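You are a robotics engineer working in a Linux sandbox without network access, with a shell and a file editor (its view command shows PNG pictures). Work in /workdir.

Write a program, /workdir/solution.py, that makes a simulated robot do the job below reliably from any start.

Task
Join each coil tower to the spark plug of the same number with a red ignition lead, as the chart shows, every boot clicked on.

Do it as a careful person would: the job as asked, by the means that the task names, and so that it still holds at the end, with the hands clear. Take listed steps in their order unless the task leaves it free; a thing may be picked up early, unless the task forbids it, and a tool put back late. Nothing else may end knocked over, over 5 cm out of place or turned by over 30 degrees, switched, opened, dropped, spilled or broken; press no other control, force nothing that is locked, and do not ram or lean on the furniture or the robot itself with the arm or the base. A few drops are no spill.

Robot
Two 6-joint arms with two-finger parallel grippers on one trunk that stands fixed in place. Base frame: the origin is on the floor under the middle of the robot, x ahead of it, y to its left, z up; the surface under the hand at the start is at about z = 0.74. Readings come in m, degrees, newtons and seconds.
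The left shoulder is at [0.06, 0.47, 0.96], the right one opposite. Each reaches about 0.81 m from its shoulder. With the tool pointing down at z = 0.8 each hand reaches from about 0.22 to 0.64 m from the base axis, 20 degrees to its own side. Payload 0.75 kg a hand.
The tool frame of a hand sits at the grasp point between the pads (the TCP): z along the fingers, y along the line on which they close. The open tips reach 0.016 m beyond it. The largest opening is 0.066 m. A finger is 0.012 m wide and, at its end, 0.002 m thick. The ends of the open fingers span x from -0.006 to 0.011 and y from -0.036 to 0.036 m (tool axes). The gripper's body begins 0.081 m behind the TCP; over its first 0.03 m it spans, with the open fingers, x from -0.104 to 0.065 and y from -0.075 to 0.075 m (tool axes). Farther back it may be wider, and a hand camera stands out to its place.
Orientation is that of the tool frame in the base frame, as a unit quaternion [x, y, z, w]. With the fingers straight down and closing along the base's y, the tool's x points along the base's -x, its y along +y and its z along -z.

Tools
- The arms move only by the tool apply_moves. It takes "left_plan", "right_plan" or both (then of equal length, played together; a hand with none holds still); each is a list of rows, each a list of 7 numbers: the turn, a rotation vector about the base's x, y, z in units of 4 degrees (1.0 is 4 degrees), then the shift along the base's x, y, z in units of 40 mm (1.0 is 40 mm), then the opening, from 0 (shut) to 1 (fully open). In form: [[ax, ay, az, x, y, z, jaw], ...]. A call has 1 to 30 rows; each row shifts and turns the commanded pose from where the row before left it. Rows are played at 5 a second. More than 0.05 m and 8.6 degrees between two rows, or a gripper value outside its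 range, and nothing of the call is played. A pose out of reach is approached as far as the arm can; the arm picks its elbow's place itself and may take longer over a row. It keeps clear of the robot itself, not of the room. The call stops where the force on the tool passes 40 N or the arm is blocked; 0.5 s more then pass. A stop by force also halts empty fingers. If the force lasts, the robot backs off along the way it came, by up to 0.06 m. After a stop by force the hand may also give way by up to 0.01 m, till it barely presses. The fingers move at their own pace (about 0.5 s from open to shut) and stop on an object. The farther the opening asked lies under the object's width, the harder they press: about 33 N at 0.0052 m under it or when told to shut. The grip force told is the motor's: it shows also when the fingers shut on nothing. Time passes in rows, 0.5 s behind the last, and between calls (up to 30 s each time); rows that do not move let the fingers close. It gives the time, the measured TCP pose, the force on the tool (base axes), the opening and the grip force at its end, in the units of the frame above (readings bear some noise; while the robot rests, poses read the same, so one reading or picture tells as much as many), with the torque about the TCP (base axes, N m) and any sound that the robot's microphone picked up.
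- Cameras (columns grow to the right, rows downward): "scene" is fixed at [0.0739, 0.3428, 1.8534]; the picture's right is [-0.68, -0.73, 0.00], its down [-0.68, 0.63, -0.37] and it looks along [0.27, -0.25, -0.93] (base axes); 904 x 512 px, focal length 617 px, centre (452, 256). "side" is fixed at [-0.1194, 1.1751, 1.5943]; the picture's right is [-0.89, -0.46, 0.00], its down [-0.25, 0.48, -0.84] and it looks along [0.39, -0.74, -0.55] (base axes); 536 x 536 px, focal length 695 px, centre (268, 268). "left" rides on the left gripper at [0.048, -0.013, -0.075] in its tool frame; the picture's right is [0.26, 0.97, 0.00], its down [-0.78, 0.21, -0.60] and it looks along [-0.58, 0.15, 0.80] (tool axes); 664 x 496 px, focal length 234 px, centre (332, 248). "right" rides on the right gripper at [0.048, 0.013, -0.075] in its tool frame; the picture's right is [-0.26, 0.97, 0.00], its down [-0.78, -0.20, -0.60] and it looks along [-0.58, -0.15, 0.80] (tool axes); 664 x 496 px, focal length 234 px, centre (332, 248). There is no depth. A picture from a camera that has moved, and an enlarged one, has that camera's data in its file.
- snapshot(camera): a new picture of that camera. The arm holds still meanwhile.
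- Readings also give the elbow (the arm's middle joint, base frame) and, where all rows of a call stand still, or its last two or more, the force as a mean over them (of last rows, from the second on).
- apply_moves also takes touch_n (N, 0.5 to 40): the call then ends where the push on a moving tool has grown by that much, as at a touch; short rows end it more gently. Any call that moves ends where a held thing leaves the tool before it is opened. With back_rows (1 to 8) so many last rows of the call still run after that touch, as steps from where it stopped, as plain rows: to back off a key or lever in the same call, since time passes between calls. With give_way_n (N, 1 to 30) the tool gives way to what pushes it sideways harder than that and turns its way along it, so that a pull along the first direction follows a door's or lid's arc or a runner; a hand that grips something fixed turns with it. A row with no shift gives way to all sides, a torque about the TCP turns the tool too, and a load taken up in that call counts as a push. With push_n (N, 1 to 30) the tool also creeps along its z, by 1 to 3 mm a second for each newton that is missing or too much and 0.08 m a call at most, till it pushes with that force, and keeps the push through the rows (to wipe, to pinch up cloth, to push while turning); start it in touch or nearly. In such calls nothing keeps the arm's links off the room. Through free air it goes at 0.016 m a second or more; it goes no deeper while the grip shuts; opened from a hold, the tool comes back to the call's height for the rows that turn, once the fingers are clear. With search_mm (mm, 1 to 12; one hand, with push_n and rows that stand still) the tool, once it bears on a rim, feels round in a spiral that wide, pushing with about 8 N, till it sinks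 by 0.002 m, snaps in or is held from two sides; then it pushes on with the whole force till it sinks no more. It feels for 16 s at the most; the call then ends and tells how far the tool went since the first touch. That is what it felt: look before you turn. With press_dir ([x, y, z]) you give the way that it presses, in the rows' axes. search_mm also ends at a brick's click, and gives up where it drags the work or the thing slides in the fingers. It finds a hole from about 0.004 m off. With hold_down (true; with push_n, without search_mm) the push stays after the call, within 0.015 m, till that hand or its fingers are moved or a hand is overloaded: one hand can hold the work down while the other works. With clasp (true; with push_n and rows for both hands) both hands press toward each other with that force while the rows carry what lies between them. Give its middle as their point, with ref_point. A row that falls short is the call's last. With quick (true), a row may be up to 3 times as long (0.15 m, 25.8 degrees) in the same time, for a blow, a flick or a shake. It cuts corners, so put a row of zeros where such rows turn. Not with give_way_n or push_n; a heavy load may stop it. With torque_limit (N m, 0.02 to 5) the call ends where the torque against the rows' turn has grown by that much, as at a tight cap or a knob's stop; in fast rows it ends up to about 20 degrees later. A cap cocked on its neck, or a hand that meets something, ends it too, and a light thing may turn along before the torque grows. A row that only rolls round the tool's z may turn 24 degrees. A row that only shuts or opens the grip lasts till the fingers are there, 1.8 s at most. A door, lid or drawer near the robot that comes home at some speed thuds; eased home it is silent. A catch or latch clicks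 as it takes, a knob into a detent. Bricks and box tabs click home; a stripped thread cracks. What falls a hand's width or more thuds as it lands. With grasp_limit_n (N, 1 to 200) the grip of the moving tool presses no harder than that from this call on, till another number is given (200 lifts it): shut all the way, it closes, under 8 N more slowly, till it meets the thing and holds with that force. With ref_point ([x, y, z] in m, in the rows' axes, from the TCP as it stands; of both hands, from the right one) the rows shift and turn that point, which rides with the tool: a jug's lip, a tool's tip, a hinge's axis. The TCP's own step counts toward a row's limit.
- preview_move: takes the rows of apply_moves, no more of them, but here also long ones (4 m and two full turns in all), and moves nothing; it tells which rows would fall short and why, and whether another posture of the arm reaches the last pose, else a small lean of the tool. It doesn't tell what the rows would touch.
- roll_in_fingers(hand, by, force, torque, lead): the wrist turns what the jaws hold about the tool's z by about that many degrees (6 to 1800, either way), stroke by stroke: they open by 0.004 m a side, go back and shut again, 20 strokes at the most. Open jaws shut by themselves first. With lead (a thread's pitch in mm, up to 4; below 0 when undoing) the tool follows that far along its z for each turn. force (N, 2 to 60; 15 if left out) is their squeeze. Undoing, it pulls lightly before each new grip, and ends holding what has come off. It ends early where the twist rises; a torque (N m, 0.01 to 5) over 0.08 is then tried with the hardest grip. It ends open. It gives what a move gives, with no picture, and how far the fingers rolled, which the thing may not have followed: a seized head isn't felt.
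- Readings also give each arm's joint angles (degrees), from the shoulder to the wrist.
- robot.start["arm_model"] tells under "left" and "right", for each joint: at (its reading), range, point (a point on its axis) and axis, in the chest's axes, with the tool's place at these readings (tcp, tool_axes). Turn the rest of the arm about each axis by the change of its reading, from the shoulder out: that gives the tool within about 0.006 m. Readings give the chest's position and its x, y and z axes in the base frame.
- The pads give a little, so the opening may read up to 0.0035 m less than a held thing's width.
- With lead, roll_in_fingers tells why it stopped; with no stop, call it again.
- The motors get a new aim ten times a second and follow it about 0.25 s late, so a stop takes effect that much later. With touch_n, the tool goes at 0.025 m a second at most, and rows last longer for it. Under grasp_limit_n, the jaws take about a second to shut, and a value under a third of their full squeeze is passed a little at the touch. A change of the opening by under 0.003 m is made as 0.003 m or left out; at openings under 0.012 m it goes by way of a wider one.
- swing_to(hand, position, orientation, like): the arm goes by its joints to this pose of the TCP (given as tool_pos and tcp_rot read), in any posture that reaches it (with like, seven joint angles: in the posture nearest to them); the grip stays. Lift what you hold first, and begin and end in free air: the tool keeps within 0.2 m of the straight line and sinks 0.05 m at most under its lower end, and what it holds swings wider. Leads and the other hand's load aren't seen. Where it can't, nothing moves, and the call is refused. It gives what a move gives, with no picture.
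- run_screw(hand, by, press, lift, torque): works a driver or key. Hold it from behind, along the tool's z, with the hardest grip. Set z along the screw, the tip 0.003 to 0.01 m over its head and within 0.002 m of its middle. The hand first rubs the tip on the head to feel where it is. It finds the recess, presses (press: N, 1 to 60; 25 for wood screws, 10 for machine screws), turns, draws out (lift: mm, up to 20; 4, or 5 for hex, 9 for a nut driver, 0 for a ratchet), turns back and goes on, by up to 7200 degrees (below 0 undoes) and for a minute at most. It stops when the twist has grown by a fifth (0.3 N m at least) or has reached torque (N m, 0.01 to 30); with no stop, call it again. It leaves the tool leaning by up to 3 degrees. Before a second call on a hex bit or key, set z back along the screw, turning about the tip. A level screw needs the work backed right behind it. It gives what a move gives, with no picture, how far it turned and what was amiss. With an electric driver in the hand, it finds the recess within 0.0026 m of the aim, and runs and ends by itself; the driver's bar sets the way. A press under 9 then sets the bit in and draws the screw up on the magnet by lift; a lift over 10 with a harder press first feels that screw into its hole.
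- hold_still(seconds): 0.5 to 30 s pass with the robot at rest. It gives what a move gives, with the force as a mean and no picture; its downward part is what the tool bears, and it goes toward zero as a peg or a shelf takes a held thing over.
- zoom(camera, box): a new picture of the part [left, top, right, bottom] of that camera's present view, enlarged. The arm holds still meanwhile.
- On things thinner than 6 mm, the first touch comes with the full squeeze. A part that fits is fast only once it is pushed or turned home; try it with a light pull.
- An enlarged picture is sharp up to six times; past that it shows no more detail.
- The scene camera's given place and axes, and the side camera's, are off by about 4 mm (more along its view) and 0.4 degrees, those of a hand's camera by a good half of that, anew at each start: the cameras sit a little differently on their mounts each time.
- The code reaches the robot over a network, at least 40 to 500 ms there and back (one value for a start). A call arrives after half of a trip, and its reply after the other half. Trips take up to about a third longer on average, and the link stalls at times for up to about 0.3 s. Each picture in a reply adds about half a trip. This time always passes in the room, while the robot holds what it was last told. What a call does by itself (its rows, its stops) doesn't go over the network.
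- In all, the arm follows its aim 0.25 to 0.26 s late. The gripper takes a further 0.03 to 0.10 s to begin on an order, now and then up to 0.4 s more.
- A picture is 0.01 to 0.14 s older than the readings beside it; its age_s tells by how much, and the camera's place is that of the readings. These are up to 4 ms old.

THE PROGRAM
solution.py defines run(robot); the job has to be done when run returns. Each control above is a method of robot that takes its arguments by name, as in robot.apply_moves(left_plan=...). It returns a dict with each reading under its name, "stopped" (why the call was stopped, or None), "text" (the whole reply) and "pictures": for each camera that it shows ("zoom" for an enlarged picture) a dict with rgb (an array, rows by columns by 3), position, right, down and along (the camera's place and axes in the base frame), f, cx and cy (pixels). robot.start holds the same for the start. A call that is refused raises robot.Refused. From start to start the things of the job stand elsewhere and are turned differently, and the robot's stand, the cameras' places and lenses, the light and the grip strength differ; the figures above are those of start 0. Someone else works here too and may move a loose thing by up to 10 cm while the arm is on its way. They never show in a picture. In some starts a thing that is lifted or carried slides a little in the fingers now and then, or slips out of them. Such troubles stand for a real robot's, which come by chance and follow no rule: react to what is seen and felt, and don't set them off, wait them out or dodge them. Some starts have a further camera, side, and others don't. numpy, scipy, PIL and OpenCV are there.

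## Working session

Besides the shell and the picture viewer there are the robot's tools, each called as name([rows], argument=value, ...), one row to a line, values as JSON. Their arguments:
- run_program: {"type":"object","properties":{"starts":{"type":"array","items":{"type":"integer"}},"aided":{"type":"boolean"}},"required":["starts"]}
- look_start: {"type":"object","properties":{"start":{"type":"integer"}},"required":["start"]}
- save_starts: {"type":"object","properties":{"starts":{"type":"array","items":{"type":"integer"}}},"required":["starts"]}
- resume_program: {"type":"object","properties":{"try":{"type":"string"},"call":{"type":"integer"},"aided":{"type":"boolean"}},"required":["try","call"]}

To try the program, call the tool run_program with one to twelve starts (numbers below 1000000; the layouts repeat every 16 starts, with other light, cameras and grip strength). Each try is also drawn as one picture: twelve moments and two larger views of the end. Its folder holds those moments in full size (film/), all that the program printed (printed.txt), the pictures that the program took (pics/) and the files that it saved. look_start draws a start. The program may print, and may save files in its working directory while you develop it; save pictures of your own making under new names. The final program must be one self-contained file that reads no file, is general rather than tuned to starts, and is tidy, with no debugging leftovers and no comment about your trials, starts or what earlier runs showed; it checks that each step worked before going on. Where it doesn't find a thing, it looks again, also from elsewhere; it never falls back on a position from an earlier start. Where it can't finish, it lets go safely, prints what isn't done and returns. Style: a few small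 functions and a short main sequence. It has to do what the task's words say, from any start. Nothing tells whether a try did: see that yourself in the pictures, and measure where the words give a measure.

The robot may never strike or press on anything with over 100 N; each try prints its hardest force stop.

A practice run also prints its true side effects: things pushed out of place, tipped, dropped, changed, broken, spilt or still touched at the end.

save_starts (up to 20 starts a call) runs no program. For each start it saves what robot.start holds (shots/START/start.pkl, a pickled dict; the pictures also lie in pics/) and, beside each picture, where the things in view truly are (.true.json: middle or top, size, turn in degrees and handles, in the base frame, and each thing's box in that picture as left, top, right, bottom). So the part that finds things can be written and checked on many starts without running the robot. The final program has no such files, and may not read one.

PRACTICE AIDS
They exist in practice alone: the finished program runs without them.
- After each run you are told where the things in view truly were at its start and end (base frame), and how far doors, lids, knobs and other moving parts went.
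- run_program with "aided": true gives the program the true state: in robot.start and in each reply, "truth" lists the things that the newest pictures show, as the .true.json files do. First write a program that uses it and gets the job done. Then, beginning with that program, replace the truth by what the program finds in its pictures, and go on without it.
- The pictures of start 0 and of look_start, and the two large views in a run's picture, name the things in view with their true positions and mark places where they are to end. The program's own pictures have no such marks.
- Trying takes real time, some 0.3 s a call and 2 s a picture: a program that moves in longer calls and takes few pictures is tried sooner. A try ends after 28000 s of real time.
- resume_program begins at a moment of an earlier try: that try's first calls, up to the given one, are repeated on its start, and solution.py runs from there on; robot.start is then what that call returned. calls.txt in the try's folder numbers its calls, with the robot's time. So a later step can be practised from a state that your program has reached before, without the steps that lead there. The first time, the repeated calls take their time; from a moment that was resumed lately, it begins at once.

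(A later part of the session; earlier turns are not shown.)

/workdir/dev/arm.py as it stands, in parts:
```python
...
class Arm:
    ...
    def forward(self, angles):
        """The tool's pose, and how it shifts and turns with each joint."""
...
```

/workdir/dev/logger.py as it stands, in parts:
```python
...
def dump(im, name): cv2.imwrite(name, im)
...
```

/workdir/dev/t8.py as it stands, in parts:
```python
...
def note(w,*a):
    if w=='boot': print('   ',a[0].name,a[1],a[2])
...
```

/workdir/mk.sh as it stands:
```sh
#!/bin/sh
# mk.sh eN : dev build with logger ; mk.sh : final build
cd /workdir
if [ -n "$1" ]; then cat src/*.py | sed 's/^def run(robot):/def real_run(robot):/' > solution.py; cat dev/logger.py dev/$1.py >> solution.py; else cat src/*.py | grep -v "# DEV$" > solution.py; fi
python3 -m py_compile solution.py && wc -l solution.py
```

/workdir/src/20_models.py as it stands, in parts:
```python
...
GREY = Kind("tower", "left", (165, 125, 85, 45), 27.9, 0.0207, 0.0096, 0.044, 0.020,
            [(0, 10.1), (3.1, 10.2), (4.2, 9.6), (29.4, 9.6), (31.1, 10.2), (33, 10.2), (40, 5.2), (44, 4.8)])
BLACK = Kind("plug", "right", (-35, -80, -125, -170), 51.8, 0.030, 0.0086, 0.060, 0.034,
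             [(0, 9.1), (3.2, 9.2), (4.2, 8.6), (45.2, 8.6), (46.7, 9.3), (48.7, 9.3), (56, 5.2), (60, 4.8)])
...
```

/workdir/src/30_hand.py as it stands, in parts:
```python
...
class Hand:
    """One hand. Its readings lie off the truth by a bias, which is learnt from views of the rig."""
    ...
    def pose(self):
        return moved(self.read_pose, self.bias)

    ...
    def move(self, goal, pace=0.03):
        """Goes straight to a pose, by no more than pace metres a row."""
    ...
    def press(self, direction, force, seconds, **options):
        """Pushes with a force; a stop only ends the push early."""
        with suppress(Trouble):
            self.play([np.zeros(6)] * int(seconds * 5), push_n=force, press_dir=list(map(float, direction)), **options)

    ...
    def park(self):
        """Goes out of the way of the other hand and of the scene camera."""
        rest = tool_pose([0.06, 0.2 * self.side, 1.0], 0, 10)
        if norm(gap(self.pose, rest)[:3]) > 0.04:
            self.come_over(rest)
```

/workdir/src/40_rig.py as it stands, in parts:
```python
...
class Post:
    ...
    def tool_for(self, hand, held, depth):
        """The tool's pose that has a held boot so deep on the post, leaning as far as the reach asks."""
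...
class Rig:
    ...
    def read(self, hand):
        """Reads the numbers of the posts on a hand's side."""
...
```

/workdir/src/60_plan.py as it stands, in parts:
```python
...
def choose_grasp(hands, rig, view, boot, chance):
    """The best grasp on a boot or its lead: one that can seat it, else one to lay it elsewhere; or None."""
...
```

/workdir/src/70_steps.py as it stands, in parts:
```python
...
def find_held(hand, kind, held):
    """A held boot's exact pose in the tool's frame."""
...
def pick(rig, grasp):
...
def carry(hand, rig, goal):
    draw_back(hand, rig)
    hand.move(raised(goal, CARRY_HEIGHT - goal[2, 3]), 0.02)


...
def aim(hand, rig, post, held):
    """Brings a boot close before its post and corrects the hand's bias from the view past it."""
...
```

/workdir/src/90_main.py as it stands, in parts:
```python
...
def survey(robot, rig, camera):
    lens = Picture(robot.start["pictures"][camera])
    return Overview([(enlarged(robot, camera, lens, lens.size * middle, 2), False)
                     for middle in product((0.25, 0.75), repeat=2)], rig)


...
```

View /workdir/pics/m.png

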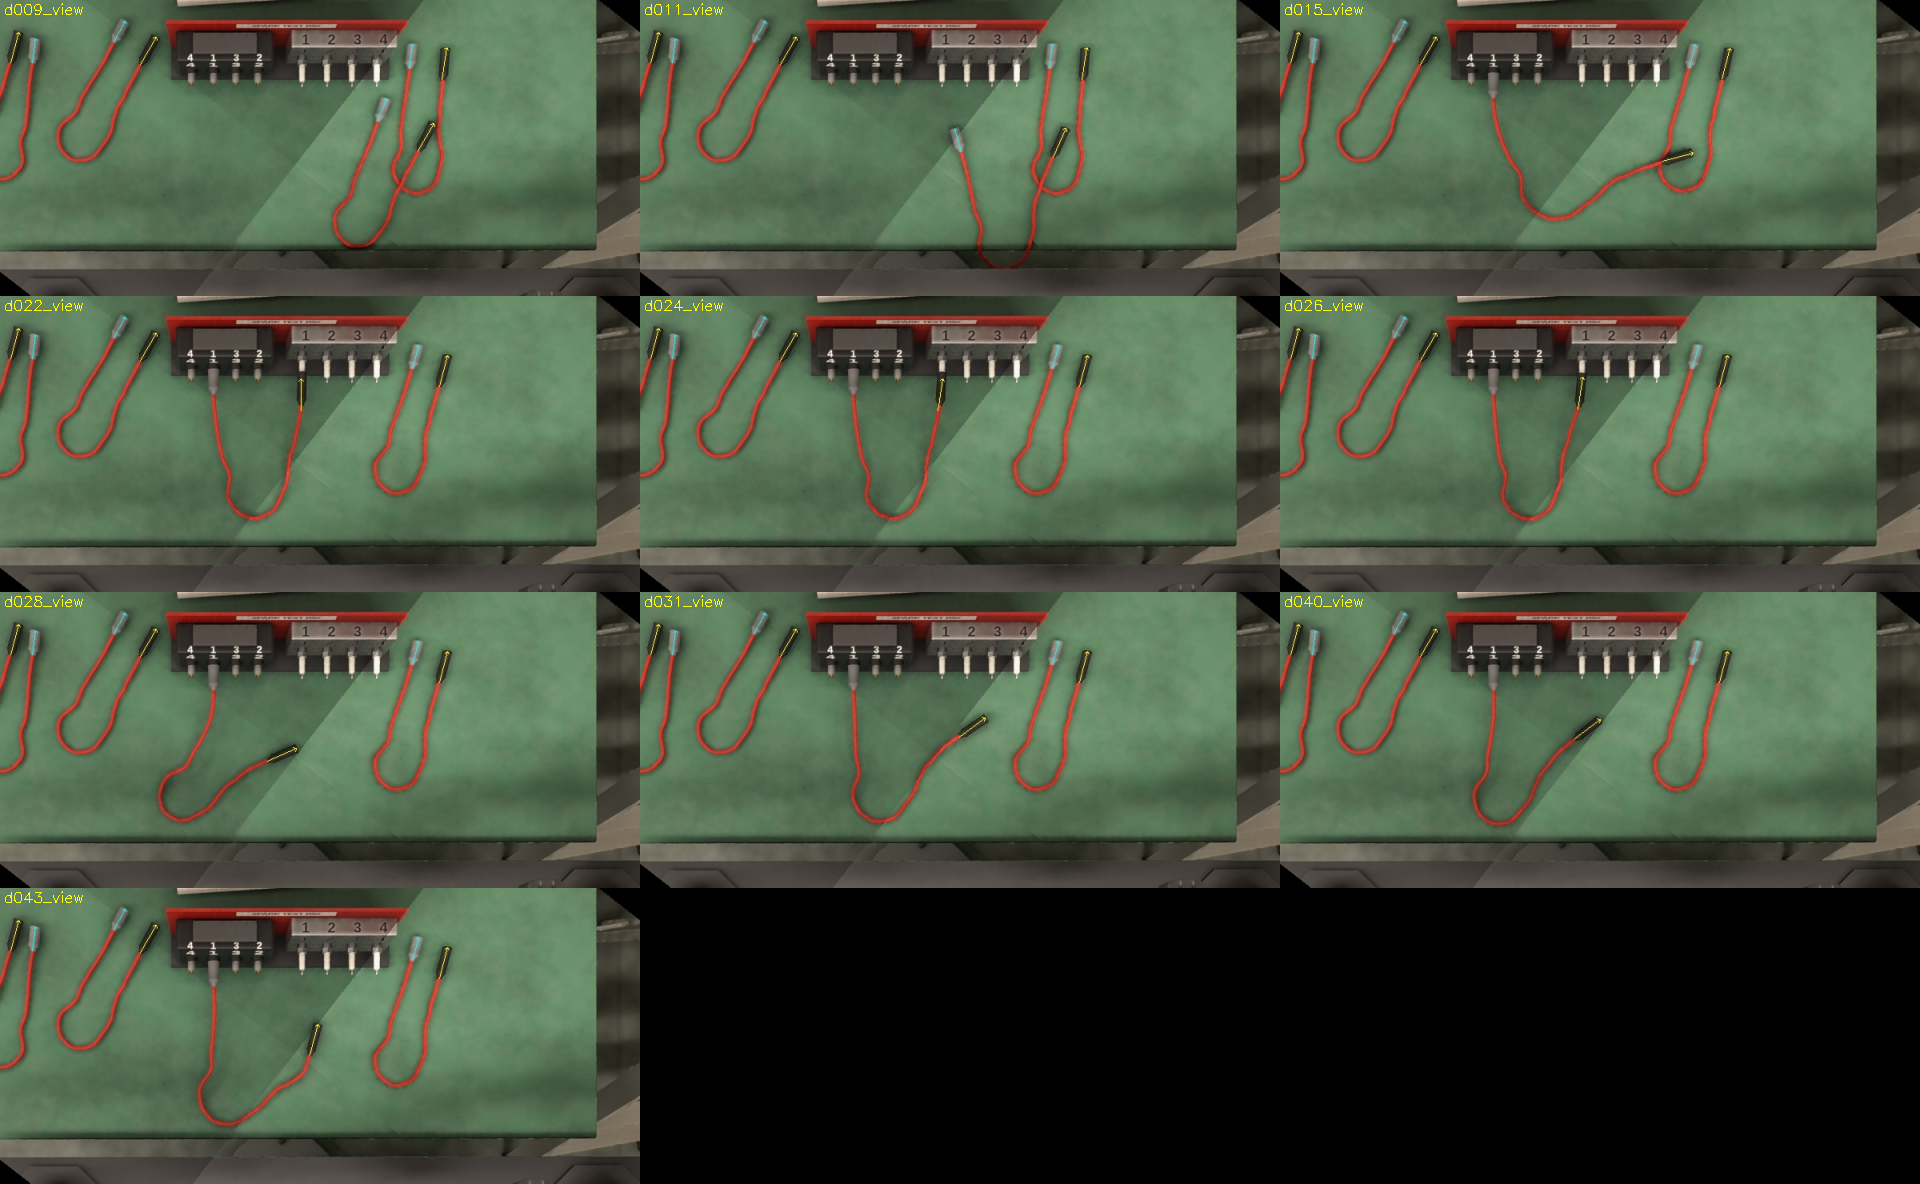

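```bash
cd /workdir
cat dev/arm.py; cat > dev/e10.py <<'EOF'
exec(open('/workdir/dev/full.py').read())
def servo(hand, post, held, step, tag):
    d = (inv(post.pose) @ hand.pose @ held)[0, 3]
    try: hand.move(post.tool_for(hand, held, d + step), 0.004)
    except Trouble as t: return None
    finally: note('push', tag, hand, post, held)
    return d
def experiment(robot):
    hands = {name: Hand(robot, name) for name in ("left", "right")}
    for hand in hands.values(): hand.park()
    rig = Rig(robot); kind = BLACK if rig.pose[1, 3] > 0 else GREY; hand = hands[kind.hand]; rig.read(hand)
    view = survey(robot, rig, 'scene')
    gs = [choose_grasp(hands, rig, view, b, lambda: 0) for b in sorted(view.boots, key=lambda b: abs(b.pose[1, 3])) if b.kind is kind and b.pose[1, 3] * hand.side > 0]
    g = [g for g in gs if g and g.seats][0]
    pick(rig, g); held = g.held
    posts = sorted([p for p in rig.posts if p.kind is kind], key=lambda p: abs(p.y))
    carry(hand, rig, posts[0].tool_for(hand, held, -0.075))
    pickle.dump((rig.pose, [(p.y, p.number, p.bias) for p in posts], kind.name, held, len(robot.log), hand.mount), open('state.pkl', 'wb'))
    for post in (posts[0], posts[2], posts[0]):
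        hand.bias = post.bias
        hand.move(post.tool_for(hand, held, -0.075), 0.01)
        held = find_held(hand, kind, held); aim(hand, rig, post, held); hand.snapped = False
        for depth in (-0.012, -0.006, 0): hand.move(post.tool_for(hand, held, depth), 0.004)
        for i in range(24):
            if servo(hand, post, held, 0.003, 'in') is None or hand.snapped: break
        for i in range(30):
            d = servo(hand, post, held, -0.003, 'out')
            if d is None: return
            if d < 0.003: break
EOF
./mk.sh e10
```

```text
JOINTS = [0, 1, 3, 4, 5, 6]
SLACK = np.radians([0.29, 0.65, 0.59, 0.27, 0.22, 0.35])
class Arm:
    """The kinematics of one arm."""

    def __init__(self, model, chest):
        self.zero, self.limits = np.radians(model["at"])[JOINTS], np.radians(model["range"])[JOINTS]
        self.points, self.axes = np.array(model["point"])[JOINTS] + chest, unit(np.array(model["axis"])[JOINTS])
        self.tool = frame(np.add(model["tcp"], chest), Rotation.from_matrix(np.transpose(model["tool_axes"])).as_matrix())

    def forward(self, angles):
        """The tool's pose, and how it shifts and turns with each joint."""
        pose, axes, points = np.eye(4), [], []
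        for axis, point, angle in zip(self.axes, self.points, angles - self.zero):
            axes.append(pose[:3, :3] @ axis)
            points.append(place(pose, point))
            pose = pose @ frame(point, turn(axis * angle)) @ frame(-point)
        pose = pose @ self.tool
        return pose, np.r_[np.cross(axes, pose[:3, 3] - points).T, np.transpose(axes)]

    def solve(self, goal, angles):
        for _ in range(30):
            pose, slope = self.forward(angles)
            miss = gap(pose, goal)
            if norm(miss) < 1e-5:
                break
            step = np.linalg.solve(slope.T @ slope + 1e-6 * np.eye(6), slope.T @ miss)
            angles = angles + step * min(1, 0.4 / np.abs(step).max())
        return angles


1058 solution.py
```

run_program(starts=[16,21], aided=true)

```text
start 16: the program ran to its end; ended at 79 s after 71 calls; force stops 1, the hardest at 40 N; side effects: ht lead3 boot is still touched; picture: runs/018_start16/film.png
truly, at the start (base frame, m): red ignition lead middle [0.447, 0.582, 0.746]; grey coil boot middle [0.584, 0.53, 0.751], turned 82.0 degrees; black plug boot middle [0.591, 0.567, 0.75], turned 73.0 degrees; red ignition lead middle [0.476, 0.415, 0.744]; grey coil boot middle [0.62, 0.372, 0.75], turned -119.0 degrees; black plug boot middle [0.585, 0.318, 0.749], turned -119.0 degrees; red ignition lead middle [0.316, -0.101, 0.746]; grey coil boot middle [0.472, -0.12, 0.75], turned -109.0 degrees; black plug boot middle [0.423, -0.202, 0.75], turned -118.0 degrees; red ignition lead middle [0.422, -0.192, 0.744]; grey coil boot middle [0.572, -0.174, 0.75], turned -96.0 degrees; black plug boot middle [0.559, -0.237, 0.749], turned -94.0 degrees
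truly, at the end (base frame, m): red ignition lead middle [0.447, 0.582, 0.746]; grey coil boot middle [0.584, 0.53, 0.751], turned 82.0 degrees; black plug boot middle [0.591, 0.567, 0.75], turned 73.0 degrees; red ignition lead middle [0.476, 0.415, 0.744]; grey coil boot middle [0.62, 0.372, 0.75], turned -119.0 degrees; black plug boot middle [0.585, 0.318, 0.749], turned -119.0 degrees; red ignition lead middle [0.366, 0.059, 0.756]; grey coil boot middle [0.431, -0.061, 0.751], turned -162.0 degrees; black plug boot middle [0.502, 0.034, 0.791], turned -89.0 degrees; red ignition lead middle [0.422, -0.192, 0.744]; grey coil boot middle [0.572, -0.174, 0.751], turned -96.0 degrees; black plug boot middle [0.559, -0.237, 0.749], turned -94.0 degrees; ignition lead chart middle [0.78, 0.059, 0.873], turned -86.0 degrees
-8.6   2.5] 0.0168 
  push 41 in [14.5  1.8 -1.4] [ 0.2 -0.4 28. ] [-10.6  -9.    2.9] 0.0168 
  push 42 in [15.   1.6 -1.6] [ 0.4 -0.  27.6] [-10.2  -7.6   3.7] 0.0168 
  push 43 in [15.1  1.8 -1.5] [ 0.2 -0.3 27.6] [-10.5  -8.4   2.1] 0.0168 
  push 44 in [15.1  1.8 -1.5] [ 0.2 -0.3 27.6] [-11.   -8.    1.2] 0.0168 
  push 45 in [15.9  2.1 -1.5] [-0.4 -0.4 28.1] [-8.8 -4.6  1.6] 0.0168 
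  push 46 in [16.   2.1 -1.4] [-0.2 -0.3 28.1] [-9.2 -4.3  0.5] 0.0168 
  push 47 in [16.6  2.  -1.2] [ 0.4 -0.1 28. ] [-9.3 -2.6 -1.3] 0.0168 
  push 48 in [16.6  2.  -1.2] [ 0.4 -0.1 28. ] [-10.3  -3.3  -1.4] 0.0168 
  push 49 in [16.7  1.9 -1.2] [ 0.4 -0.  27.9] [-11.5  -5.   -1.7] 0.0168 
  push 50 in [17.8  1.5 -1. ] [ 0.3 -0.  27.8] [-12.9  -5.7  -2.7] 0.0168 
  push 51 in [18.5  1.4 -0.6] [ 0.2  0.1 28. ] [-11.7  -4.3  -2.1] 0.0168 
  push 52 in [20.6  1.2 -0.4] [-0.1  0.2 28.1] [-13.1  -7.4  -3.2] 0.0168 
  push 53 in [20.9  1.3 -0.3] [-0.1 -0.1 27.7] [-16.8  -9.2  -2.3] 0.0168 
  push 54 in [22.1  1.2 -0.5] [-0.1 -0.4 27.6] [-19.3 -10.1  -0.8] 0.0168 
  push 55 in [22.7  1.7 -0.3] [ 0.2 -0.4 28. ] [-16.   -6.2   0.7] 0.0168 
  push 56 in [23.1  1.8 -0.4] [-0.  -0.5 28.2] [-16.8  -6.1   0.4] 0.0168 
  push 57 in [23.3  1.7 -0.5] [ 0.  -0.3 28. ] [-20.6  -7.6   1.9] 0.0168 
  push 58 in [23.7  1.7 -0.6] [ 0.2 -0.2 28. ] [-27.1 -14.6   3.6] 0.0168 
  push 59 out [23.7  1.5 -0.6] [-0.  0. 28.] [-16.6  -3.6   0.3] 0.0168 
  push 60 out [24.3  1.4 -0.6] [ 0.2  0.5 28.3] [-11.1   2.2   3.9] 0.0168 
  push 61 out [24.3  1.2 -0.4] [ 0.5  1.  28.6] [-3.3 10.9 -2.5] 0.0168 
  push 62 out [23.9  0.2  0.1] [ 0.5  0.9 28.3] [ 2.7 14.3 -6.2] 0.0168 
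  push 63 out [23.6 -0.6  1.1] [ 0.5  0.6 28.1] [ 3.2 14.7 -8.5] 0.0168 
  push 64 out [23.6 -0.9  1.2] [ 0.   0.5 28.1] [ 7.7 19.  -9.5] 0.0168 
  push 65 out [23.1 -1.2  1.3] [-0.3  0.1 28.2] [  6.6  17.5 -12.1] 0.0168 
  push 66 out [23.2 -1.2  1.5] [-0.2  0.3 28.5] [ 15.9  27.5 -12.8] 0.0168 
  push 67 out [23.2 -1.3  1.5] [-0.1  0.4 28.5] [ 13.1  25.9 -13.1] 0.0168 
  push 68 out [23.  -1.5  1.7] [-0.   0.4 28.2] [ 14.5  25.6 -13.8] 0.0168 
  push 69 out [22.8 -1.7  1.9] [-0.1 -0.  28.1] [ 15.4  25.5 -13. ] 0.0168 
  push 70 out [22.7 -1.9  1.9] [-0.2  0.1 28. ] [ 16.4  25.5 -12.3] 0.0168 
STOP 71 stopped in row 1 (right hand): the force on the tool passed its limit at 40 N (the readings are from after the stop); the commanded pose is now the measured one
  push 71 out [22.5 -1.3  1.9] [-0.2  0.2 28.1] [ 1.1  0.5 -2.9] 0.0168

start 21: the program ran to its end; ended at 115 s after 101 calls; force stops 2, the hardest at 40 N; side effects: ht lead2 coil is still touched; picture: runs/018_start21/film.png
truly, at the start (base frame, m): red ignition lead middle [0.413, 0.435, 0.744]; grey coil boot middle [0.564, 0.432, 0.75], turned -103.0 degrees; black plug boot middle [0.542, 0.371, 0.749], turned -103.0 degrees; red ignition lead middle [0.366, 0.206, 0.744]; grey coil boot middle [0.477, 0.309, 0.75], turned -59.0 degrees; black plug boot middle [0.503, 0.25, 0.749], turned -59.0 degrees; red ignition lead middle [0.416, -0.349, 0.744]; grey coil boot middle [0.56, -0.304, 0.75], turned -84.0 degrees; black plug boot middle [0.559, -0.368, 0.749], turned -84.0 degrees; red ignition lead middle [0.374, -0.503, 0.744]; grey coil boot middle [0.502, -0.423, 0.75], turned -69.0 degrees; black plug boot middle [0.517, -0.485, 0.749], turned -69.0 degrees
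truly, at the end (base frame, m): red ignition lead middle [0.413, 0.435, 0.744]; grey coil boot middle [0.564, 0.432, 0.75], turned -103.0 degrees; black plug boot middle [0.542, 0.371, 0.749], turned -103.0 degrees; red ignition lead middle [0.311, 0.074, 0.755]; grey coil boot middle [0.457, 0.095, 0.79], turned -90.0 degrees; black plug boot middle [0.419, 0.141, 0.75], turned -46.0 degrees; red ignition lead middle [0.416, -0.349, 0.744]; grey coil boot middle [0.56, -0.304, 0.75], turned -84.0 degrees; black plug boot middle [0.559, -0.368, 0.749], turned -84.0 degrees; red ignition lead middle [0.374, -0.503, 0.744]; grey coil boot middle [0.502, -0.423, 0.75], turned -69.0 degrees; black plug boot middle [0.517, -0.485, 0.749], turned -69.0 degrees; ignition lead chart middle [0.724, -0.014, 0.873], turned -87.0 degrees
0186 
  push 71 in [ 7.6 -0.5 -0.1] [-0.   0.2 -0.3] [-6.3  6.1  2.2] 0.0186 
  push 72 in [ 7.7 -0.5 -0. ] [-0.2 -0.3  0.2] [-9.   8.2  4.3] 0.0186 
  push 73 in [ 8.  -1.  -0.4] [-0.  -0.6  0.4] [-11.8   9.    4.7] 0.0186 
  push 74 in [13.6 -0.4 -0.1] [ 0.3  0.2 -0.4] [-5.3  3.4  5. ] 0.0186 
  push 75 in [13.7 -0.4 -0.1] [-0.3  0.1 -0.1] [-11.1   7.8   4. ] 0.0186 
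  push 76 in [14.2 -0.4 -0.4] [-0.3 -0.3  0.3] [-13.4   9.5   7.5] 0.0186 
  push 77 in [14.6 -0.5 -0.7] [-0.  -0.5  0.5] [-16.9  11.5   8.9] 0.0186 
  push 78 in [15.  -0.6 -1. ] [ 0.2 -0.4  0.3] [-16.6   8.5  10.2] 0.0186 
  push 79 in [15.5 -1.  -1.2] [-0.1 -0.4  0.1] [-18.4   8.5  13.2] 0.0186 
  push 80 in [15.6 -1.  -1.3] [-0.1 -0.4  0.1] [-18.8   8.6  13.8] 0.0186 
  push 81 in [15.8 -1.1 -1.5] [-0.1 -0.4  0. ] [-20.1   9.9  14.2] 0.0186 
  push 82 in [16.  -1.1 -1.5] [-0.2 -0.3  0.1] [-25.5  15.4  14.2] 0.0186 
  push 83 in [16.  -1.  -1.4] [ 0.  -0.3  0. ] [-24.8  11.   11.7] 0.0186 
  push 84 in [16.2 -1.  -1.5] [-0.1 -0.3  0. ] [-28.2  16.2  12.1] 0.0186 
  push 85 in [16.3 -0.9 -1.6] [-0.3 -0.2  0.1] [-29.5  14.7  12.2] 0.0186 
  push 86 in [16.9 -1.2 -1.5] [-0.3 -0.1  0.1] [-31.7  19.   11. ] 0.0186 
  push 87 in [19.9 -0.8 -2.1] [-0.3 -0.   0.1] [-29.   16.4   7.3] 0.0191 
  push 88 in [22.2 -1.  -2.5] [-0.3  0.1 -0. ] [-30.4  16.6   5.4] 0.0189 
  push 89 in [23.8 -0.8 -2.4] [-0.3 -0.  -0. ] [-28.1  14.6   2.1] 0.0184 
  push 90 in [24.5 -0.7 -2.4] [ 0.  -0.4  0.1] [-31.4  16.7   1.7] 0.0184 
  push 91 in [25.9 -0.7 -2.4] [-0.  -0.4  0.3] [-27.4  13.6   0.7] 0.0184 
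  push 92 in [28.7 -0.7 -2.1] [-0.1 -0.3  0.4] [-30.8  15.5  -0.3] 0.0184 snap
  push 93 out [31.3 -0.5 -2.4] [ 0.1  0.3 -0.2] [-16.7   1.4   1.7] 0.0186 
  push 94 out [31.3 -0.4 -2.3] [ 0.2  0.4 -0.2] [-15.4   1.4  -2.2] 0.0184 
  push 95 out [31.1 -0.4 -2.3] [-0.   0.3 -0.3] [-6.7 -6.9 -7.9] 0.0184 
  push 96 out [30.9 -0.3 -2.2] [-0.4  0.3 -0.3] [ -3.2  -9.2 -12.3] 0.0184 
  push 97 out [30.7 -0.3 -2.1] [-0.2  0.4 -0.3] [  1.  -11.5 -17.1] 0.0184 
  push 98 out [30.6 -0.2 -2.1] [-0.1  0.4 -0.3] [  5.1 -15.5 -21.3] 0.0184 
  push 99 out [30.4  0.  -1.2] [ 0.   0.2 -0.2] [  9.9 -20.  -27.2] 0.0184 
  push 100 out [30.3  0.  -1.2] [ 0.   0.1 -0.2] [ 16.7 -25.5 -24.9] 0.0184 
STOP 101 stopped in row 1 (left hand): the force on the tool passed its limit at 40 N (the readings are from after the stop); the commanded pose is now the measured one
  push 101 out [30.6 -0.1 -1.3] [ 0.1  0.1 -0.4] [ 0.3  1.6 -3.5] 0.0184
```

```bash
cd /workdir && ls && wc -l src/* dev/*
```

```text
__pycache__
dev
mk.sh
pics
runs
shots
solution.py
src
start0
      15 src/00_head.py
     216 src/10_vision.py
      79 src/20_models.py
     137 src/30_hand.py
      87 src/40_rig.py
     128 src/50_overview.py
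     101 src/60_plan.py
     128 src/70_steps.py
      97 src/90_main.py
      30 dev/a2.py
      31 dev/arm.py
      59 dev/ba1.py
      26 dev/ba2.py
      29 dev/ba3.py
      34 dev/ba4.py
      14 dev/ba5.py
      23 dev/ba6.py
      20 dev/ba7.py
      14 dev/ba8.py
      78 dev/base.py
       7 dev/calls.py
   19044 dev/cams.pkl
      31 dev/e1.py
      29 dev/e10.py
      27 dev/e2.py
      29 dev/e3.py
      18 dev/e4.py
      21 dev/e5.py
      92 dev/e6.py
      24 dev/e7.py
       8 dev/e8.py
       6 dev/e9.py
      57 dev/fin.pkl
      44 dev/full.py
      15 dev/lib.py
      41 dev/logger.py
      80 dev/mdl.py
       5 dev/mon.py
     108 dev/rig.pkl
      46 dev/rigp.pkl
       6 dev/rigs.pkl
      11 dev/t1.py
      14 dev/t2.py
      23 dev/t3.py
      16 dev/t4.py
      22 dev/t5.py
      13 dev/t6.py
      15 dev/t7.py
      24 dev/t8.py
      32 dev/util.py
   21254 total
```

```bash
cd /workdir && cat src/00_head* src/20_models* src/30_hand*
```

```text
"""Joins each coil tower to the spark plug of the same number with an ignition lead."""
from collections import namedtuple
from contextlib import suppress
from itertools import permutations, product

import cv2
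import numpy as np
from numpy.linalg import inv, norm
from scipy.optimize import linear_sum_assignment
from scipy.spatial.transform import Rotation

MM = 0.001
EDGE_NOISE = 2.0




# ---------------------------------------------------------------- shapes (mm)

# The rig's x is the way a boot is pushed, from the tips of the posts; its z is 0 at their axes.
TABLE, POST_HEIGHT = 0.74, 0.05
Kind = namedtuple("Kind", "name hand posts face seat radius length hold profile")
GREY = Kind("tower", "left", (165, 125, 85, 45), 27.9, 0.0207, 0.0096, 0.044, 0.020,
            [(0, 10.1), (3.1, 10.2), (4.2, 9.6), (29.4, 9.6), (31.1, 10.2), (33, 10.2), (40, 5.2), (44, 4.8)])
BLACK = Kind("plug", "right", (-35, -80, -125, -170), 51.8, 0.030, 0.0086, 0.060, 0.034,
             [(0, 9.1), (3.2, 9.2), (4.2, 8.6), (45.2, 8.6), (46.7, 9.3), (48.7, 9.3), (56, 5.2), (60, 4.8)])
KINDS = GREY, BLACK
DIGITS = {
    1: [(-1.6, 9.8), (-6.3, 6.8), (-6.3, 3.6), (-1.6, 6.4), (-1.6, -6.7), (-6.4, -6.7), (-6.4, -9.7), (7, -9.7),
        (7, -6.7), (2.4, -6.7), (2.4, 9.8)],
    2: [(-3.9, 9), (-5.8, 7.2), (-6.8, 4.1), (-3.1, 3.9), (-2.3, 5.8), (-0.2, 6.7), (1.8, 5.9), (2.3, 4.2), (1.4, 2),
        (-4, -2.8), (-6, -5.3), (-7.1, -7.3), (-7.1, -9.8), (6.3, -9.8), (6.3, -6.7), (-2.5, -6.7), (-1.1, -4.8),
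        (4, -0.5), (5.6, 1.7), (6.2, 4.5), (5.4, 7.4), (3.7, 8.9), (-0.3, 9.9)],
    3: [(-0.3, 9.9), (-3.7, 9.2), (-6, 7.4), (-6.9, 4.5), (-3.2, 4.2), (-2.3, 6.2), (-0.3, 6.8), (1.6, 5.9), (2.2, 4.2),
        (1.3, 2.3), (-2.4, 1.8), (-2.4, -1.3), (0.4, -1.5), (2, -2.3), (2.6, -4), (1.6, -6), (-0.6, -6.6), (-2.6, -5.8),
        (-3.5, -3.7), (-7.4, -4.1), (-6.4, -7.1), (-4.3, -8.9), (-0.5, -9.8), (3.6, -9), (5.8, -6.9), (6.5, -3.9),
        (5.5, -1.3), (2.5, 0.2), (5.2, 2), (6.1, 4.7), (5.4, 7.4), (3.4, 9.2)],
    4: [(0.9, 9.9), (-7.6, -2.7), (-7.6, -5.7), (1.2, -5.7), (1.2, -9.8), (5, -9.8), (5, -5.7), (7.6, -5.7), (7.6, -2.7),
        (5, -2.7), (5, 9.9)]}


def block(x, y, z, rounding=0):
    corners = np.array(list(product(x, y, z)), float)
    inward = np.sign(corners.mean(0) - corners)[:, None]
    arc = unit(np.array(list(product(range(3), repeat=3))[1:], float)) if rounding else np.zeros((1, 3))
    return (corners[:, None] + rounding * inward * (1 - arc)).reshape(-1, 3) * MM


def turned(profile, y=0):
    """A solid of revolution about x, from (x, radius) pairs."""
    angles = np.arange(32) * np.pi / 16
    return np.concatenate([np.c_[np.full(32, x), y + r * np.cos(angles), r * np.sin(angles)] for x, r in profile]) * MM


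def digit_shape(kind, y, number):
    points = np.array(DIGITS[number])
    corners = np.c_[np.full(len(points), kind.face), y - 0.2 - points[:, 0], 29.8 + points[:, 1]] * MM
    return Part(corners, BRIGHT if kind is GREY else DARK, f"digit {y}", True)


def rig_shape(numbers):
    """The rig; numbers maps the y of a post to the digit over it, where that is known."""
    spans = [(y, y + 51.1) for y in np.arange(-4, 4) * 51.1]
    parts = [Part(block((24.5, 110), span, (-49.8, -41.4)), DULL, "base") for span in spans]
    parts += [Part(block((84, 90.2), span, (-41.4, 71.4)), RED, "back") for span in spans]
    parts += [Part(block((84, 84), (-85, 85), (53.2, 69.4)), BRIGHT, "label"),
              Part(block((51.8, 84), (-194.6, -9.9), (-41.4, 46), 3.2), NEUTRAL, "head"),
              Part(block((27.9, 84), (20.2, 189.6), (-41.4, 45.9), 6), DULL, "coil"),
              Part(block((39, 74), (50, 159), (45.9, 51)), None, "lid")]
    parts += [digit_shape(kind, y, numbers[y]) for kind in KINDS for y in kind.posts if y in numbers]
    for y in GREY.posts:
        parts += [Part(turned([(4.4, 4.7), (7.3, 6.2), (20.7, 6.2)], y), BRIGHT, f"post {y}"),
                  Part(turned([(0, 2.6), (0.5, 3), (4.4, 3)], y), BRASS, f"tip {y}")]
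    for y in BLACK.posts:
        parts += [Part(turned([(4.2, 3.3), (9.7, 5.2), (36.2, 5.2)], y), BRIGHT, f"post {y}"),
                  Part(turned([(-2, 3.2), (4.2, 3.2)], y), None, f"tip {y}")]
    return parts


def boot_shape(kind, opening=1.0):
    """A boot, squashed to the jaws' opening, and the start of its lead. x points out of its mouth."""
    rings, squash = [(-x, r) for x, r in kind.profile], min(1, (opening + 0.3 * MM) / (2 * kind.radius))
    parts = [Part(turned(rings[a:b]) * [1, squash, 1], NEUTRAL, "boot") for a, b in ((0, 3), (2, 4), (3, 7), (6, 8))]
    return parts + [Part(turned([(rings[-1][0], 3.8), (rings[-1][0] - 10, 4.5)]), None, "lead")]


def finger_shapes(opening):
    """Both fingers in the tool's frame."""
    blade = np.array([(-1.9, 0, 15.2), (7.9, 0, 15.2), (-1.9, 2.2, 15.2), (7.9, 2.2, 15.2), (18.9, 5.7, -38.5),
                      (18.9, 24.9, -38.5), (-25.2, 6.1, -53.3), (-25.2, 26.2, -53.3)]) * MM
    knuckle = turned([(7.1, 8.9), (26.2, 8.9)])[:, [1, 0, 2]] + np.array([18.1, 0, -50.6]) * MM
    pieces = (blade, DULL), (knuckle, DULL), (block((-22, 19.5), (6, 26.2), (-72, -55)), None)
    return [Part((points + [0, opening / 2, 0]) * [1, side, 1], cue, f"finger {side}")
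            for side in (-1, 1) for points, cue in pieces]


# ---------------------------------------------------------------- hands

DOWN = frame(axes=np.diag([-1.0, 1, -1]))
FULL_OPENING, WRIST, REACH = 0.066, 0.2, 0.57


class Trouble(Exception):
    """A step did not work."""


def tool_pose(position, yaw=0.0, pitch=0.0, roll=0.0):
    """The fingers point down, then forward by pitch, then to the left by roll."""
    return frame(position, heading(yaw, pitch, roll)) @ DOWN


def raised(pose, height):
    return frame([0, 0, height]) @ pose


def ahead(pose, distance):
    return pose @ frame([distance, 0, 0])


def enlarged(robot, camera, lens, pixel, zoom):
    half = lens.size / zoom / 2
    centre = np.clip(pixel, half, lens.size - half)
    box = [int(value) for value in np.r_[centre - half, centre + half]]
    return Picture(robot.zoom(camera=camera, box=box)["pictures"]["zoom"])


class Hand:
    """One hand. Its readings lie off the truth by a bias, which is learnt from views of the rig."""

    def __init__(self, robot, name):
        self.robot, self.name, self.reply, self.snapped = robot, name, robot.start, False
        self.side = 1 if name == "left" else -1
        self.shoulder = np.array([0.06, 0.47 * self.side, 0.96])
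        self.jaw, self.bias = min(1.0, self.opening / FULL_OPENING), np.zeros(6)
        self.lens = Picture(robot.start["pictures"][name])
        self.mount = self.find_mount()

    def reading(self, key):
        return np.array(self.reply[f"{self.name}_{key}"])

    @property
    def read_pose(self):
        return frame(self.reading("tool_pos"), Rotation.from_quat(self.reading("tcp_rot")).as_matrix())

    @property
    def pose(self):
        return moved(self.read_pose, self.bias)

    @property
    def opening(self):
        return float(self.reading("gripper_width"))

    def stretch(self, pose):
        """The distance from the shoulder to the wrist with the tool at a pose."""
        return norm(place(pose, [0, 0, -WRIST]) - self.shoulder)

    def twist(self, pose):
        """The tool's yaw from the arm's own bearing: about what the last joint has to turn."""
        return (yaw_of(pose[:3, 1]) - yaw_of(pose[:3, 3] - self.shoulder) + 90) % 360 - 180

    def unwound_yaw(self, pose):
        return yaw_of(pose[:3, 3] - self.shoulder) + self.twist(pose)

    def find_mount(self):
        """The camera's true pose in the tool's frame, from where it sees the fingers."""
        fingers = finger_shapes(self.opening)
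        tool, _ = search(fingers, pose_grid(self.pose, 6 * MM * np.eye(3), MM), self.lens, blur=3)
        fit = refine(fingers, tool, [(self.lens, None)], [3 * MM] * 3 + [0.4] * 3, self.pose, (5, 4, 3, 3))
        return inv(fit.pose) @ self.lens.pose

    def look(self, point, zoom):
        """An enlarged picture round a point, and the pixels in it that the fingers hide."""
        self.lens.pose = self.pose @ self.mount
        picture = enlarged(self.robot, self.name, self.lens, self.lens.pixels(point), zoom)
        picture.pose = self.lens.pose
        return picture, cover(finger_shapes(self.opening), self.pose, picture, int(picture.f / 90))

    def align(self, seen, true):
        """Corrects the bias from where a thing of known pose was seen."""
        self.bias = gap(self.read_pose, true @ inv(seen) @ self.pose)

    def play(self, steps, **options):
        """Plays steps of shift (m) and turn (radians)."""
        rows = [[*np.degrees(step[3:]) / 4, *step[:3] / 0.04, self.jaw] for step in steps]
        self.reply = self.robot.apply_moves(**{f"{self.name}_plan": np.array(rows).tolist()}, **options)
        self.snapped |= "snap" in str(self.reply.get("heard"))
        if self.reply["stopped"]:
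            raise Trouble(self.reply["stopped"])

    def move(self, goal, pace=0.03):
        """Goes straight to a pose, by no more than pace metres a row."""
        way = gap(self.read_pose, moved(goal, -self.bias))
        spin = np.radians(self.unwound_yaw(goal) - self.unwound_yaw(self.pose))
        count = int(np.ceil(max(norm(way[:3]) / pace, norm(way[3:]) / min(4 * pace, 0.14), 0.5)))
        if abs(spin) > 2 or count > 30:
            self.move(moved(self.pose, np.r_[way[:3], [0, 0, spin] if abs(spin) > 2 else way[3:]] / 2), pace)
            self.move(goal, pace)
        else:
            self.play([way / count] * count)

    def grip(self, opening):
        self.jaw = min(1.0, opening / FULL_OPENING)
        self.play([np.zeros(6)])

    def press(self, direction, force, seconds, **options):
        """Pushes with a force; a stop only ends the push early."""
        with suppress(Trouble):
            self.play([np.zeros(6)] * int(seconds * 5), push_n=force, press_dir=list(map(float, direction)), **options)

    def touch_down(self, pose):
        """Sinks to a pose, feeling for the table over the last stretch."""
        self.move(raised(pose, 0.022), 0.01)
        self.move(raised(pose, 0.008), 0.005)
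        self.press([0, 0, -1], 2, 1.6)

    def rise(self, height):
        if self.pose[2, 3] < height - 0.01:
            self.move(raised(self.pose, height - self.pose[2, 3]), 0.02)

    def come_over(self, pose):
        """Goes to a place over a pose, by a way that keeps clear of the rig and the shoulder."""
        self.rise(0.92)
        if (self.pose[0, 3] < 0.2) != (pose[0, 3] < 0.2) and max(abs(self.pose[1, 3]), abs(pose[1, 3])) > 0.3:
            self.move(tool_pose([0.3, 0.25 * self.side, 0.97], 0, 15), 0.04)
        self.move(raised(pose, max(0, 0.92 - pose[2, 3])), 0.04)

    def park(self):
        """Goes out of the way of the other hand and of the scene camera."""
        rest = tool_pose([0.06, 0.2 * self.side, 1.0], 0, 10)
        if norm(gap(self.pose, rest)[:3]) > 0.04:
            self.come_over(rest)
```

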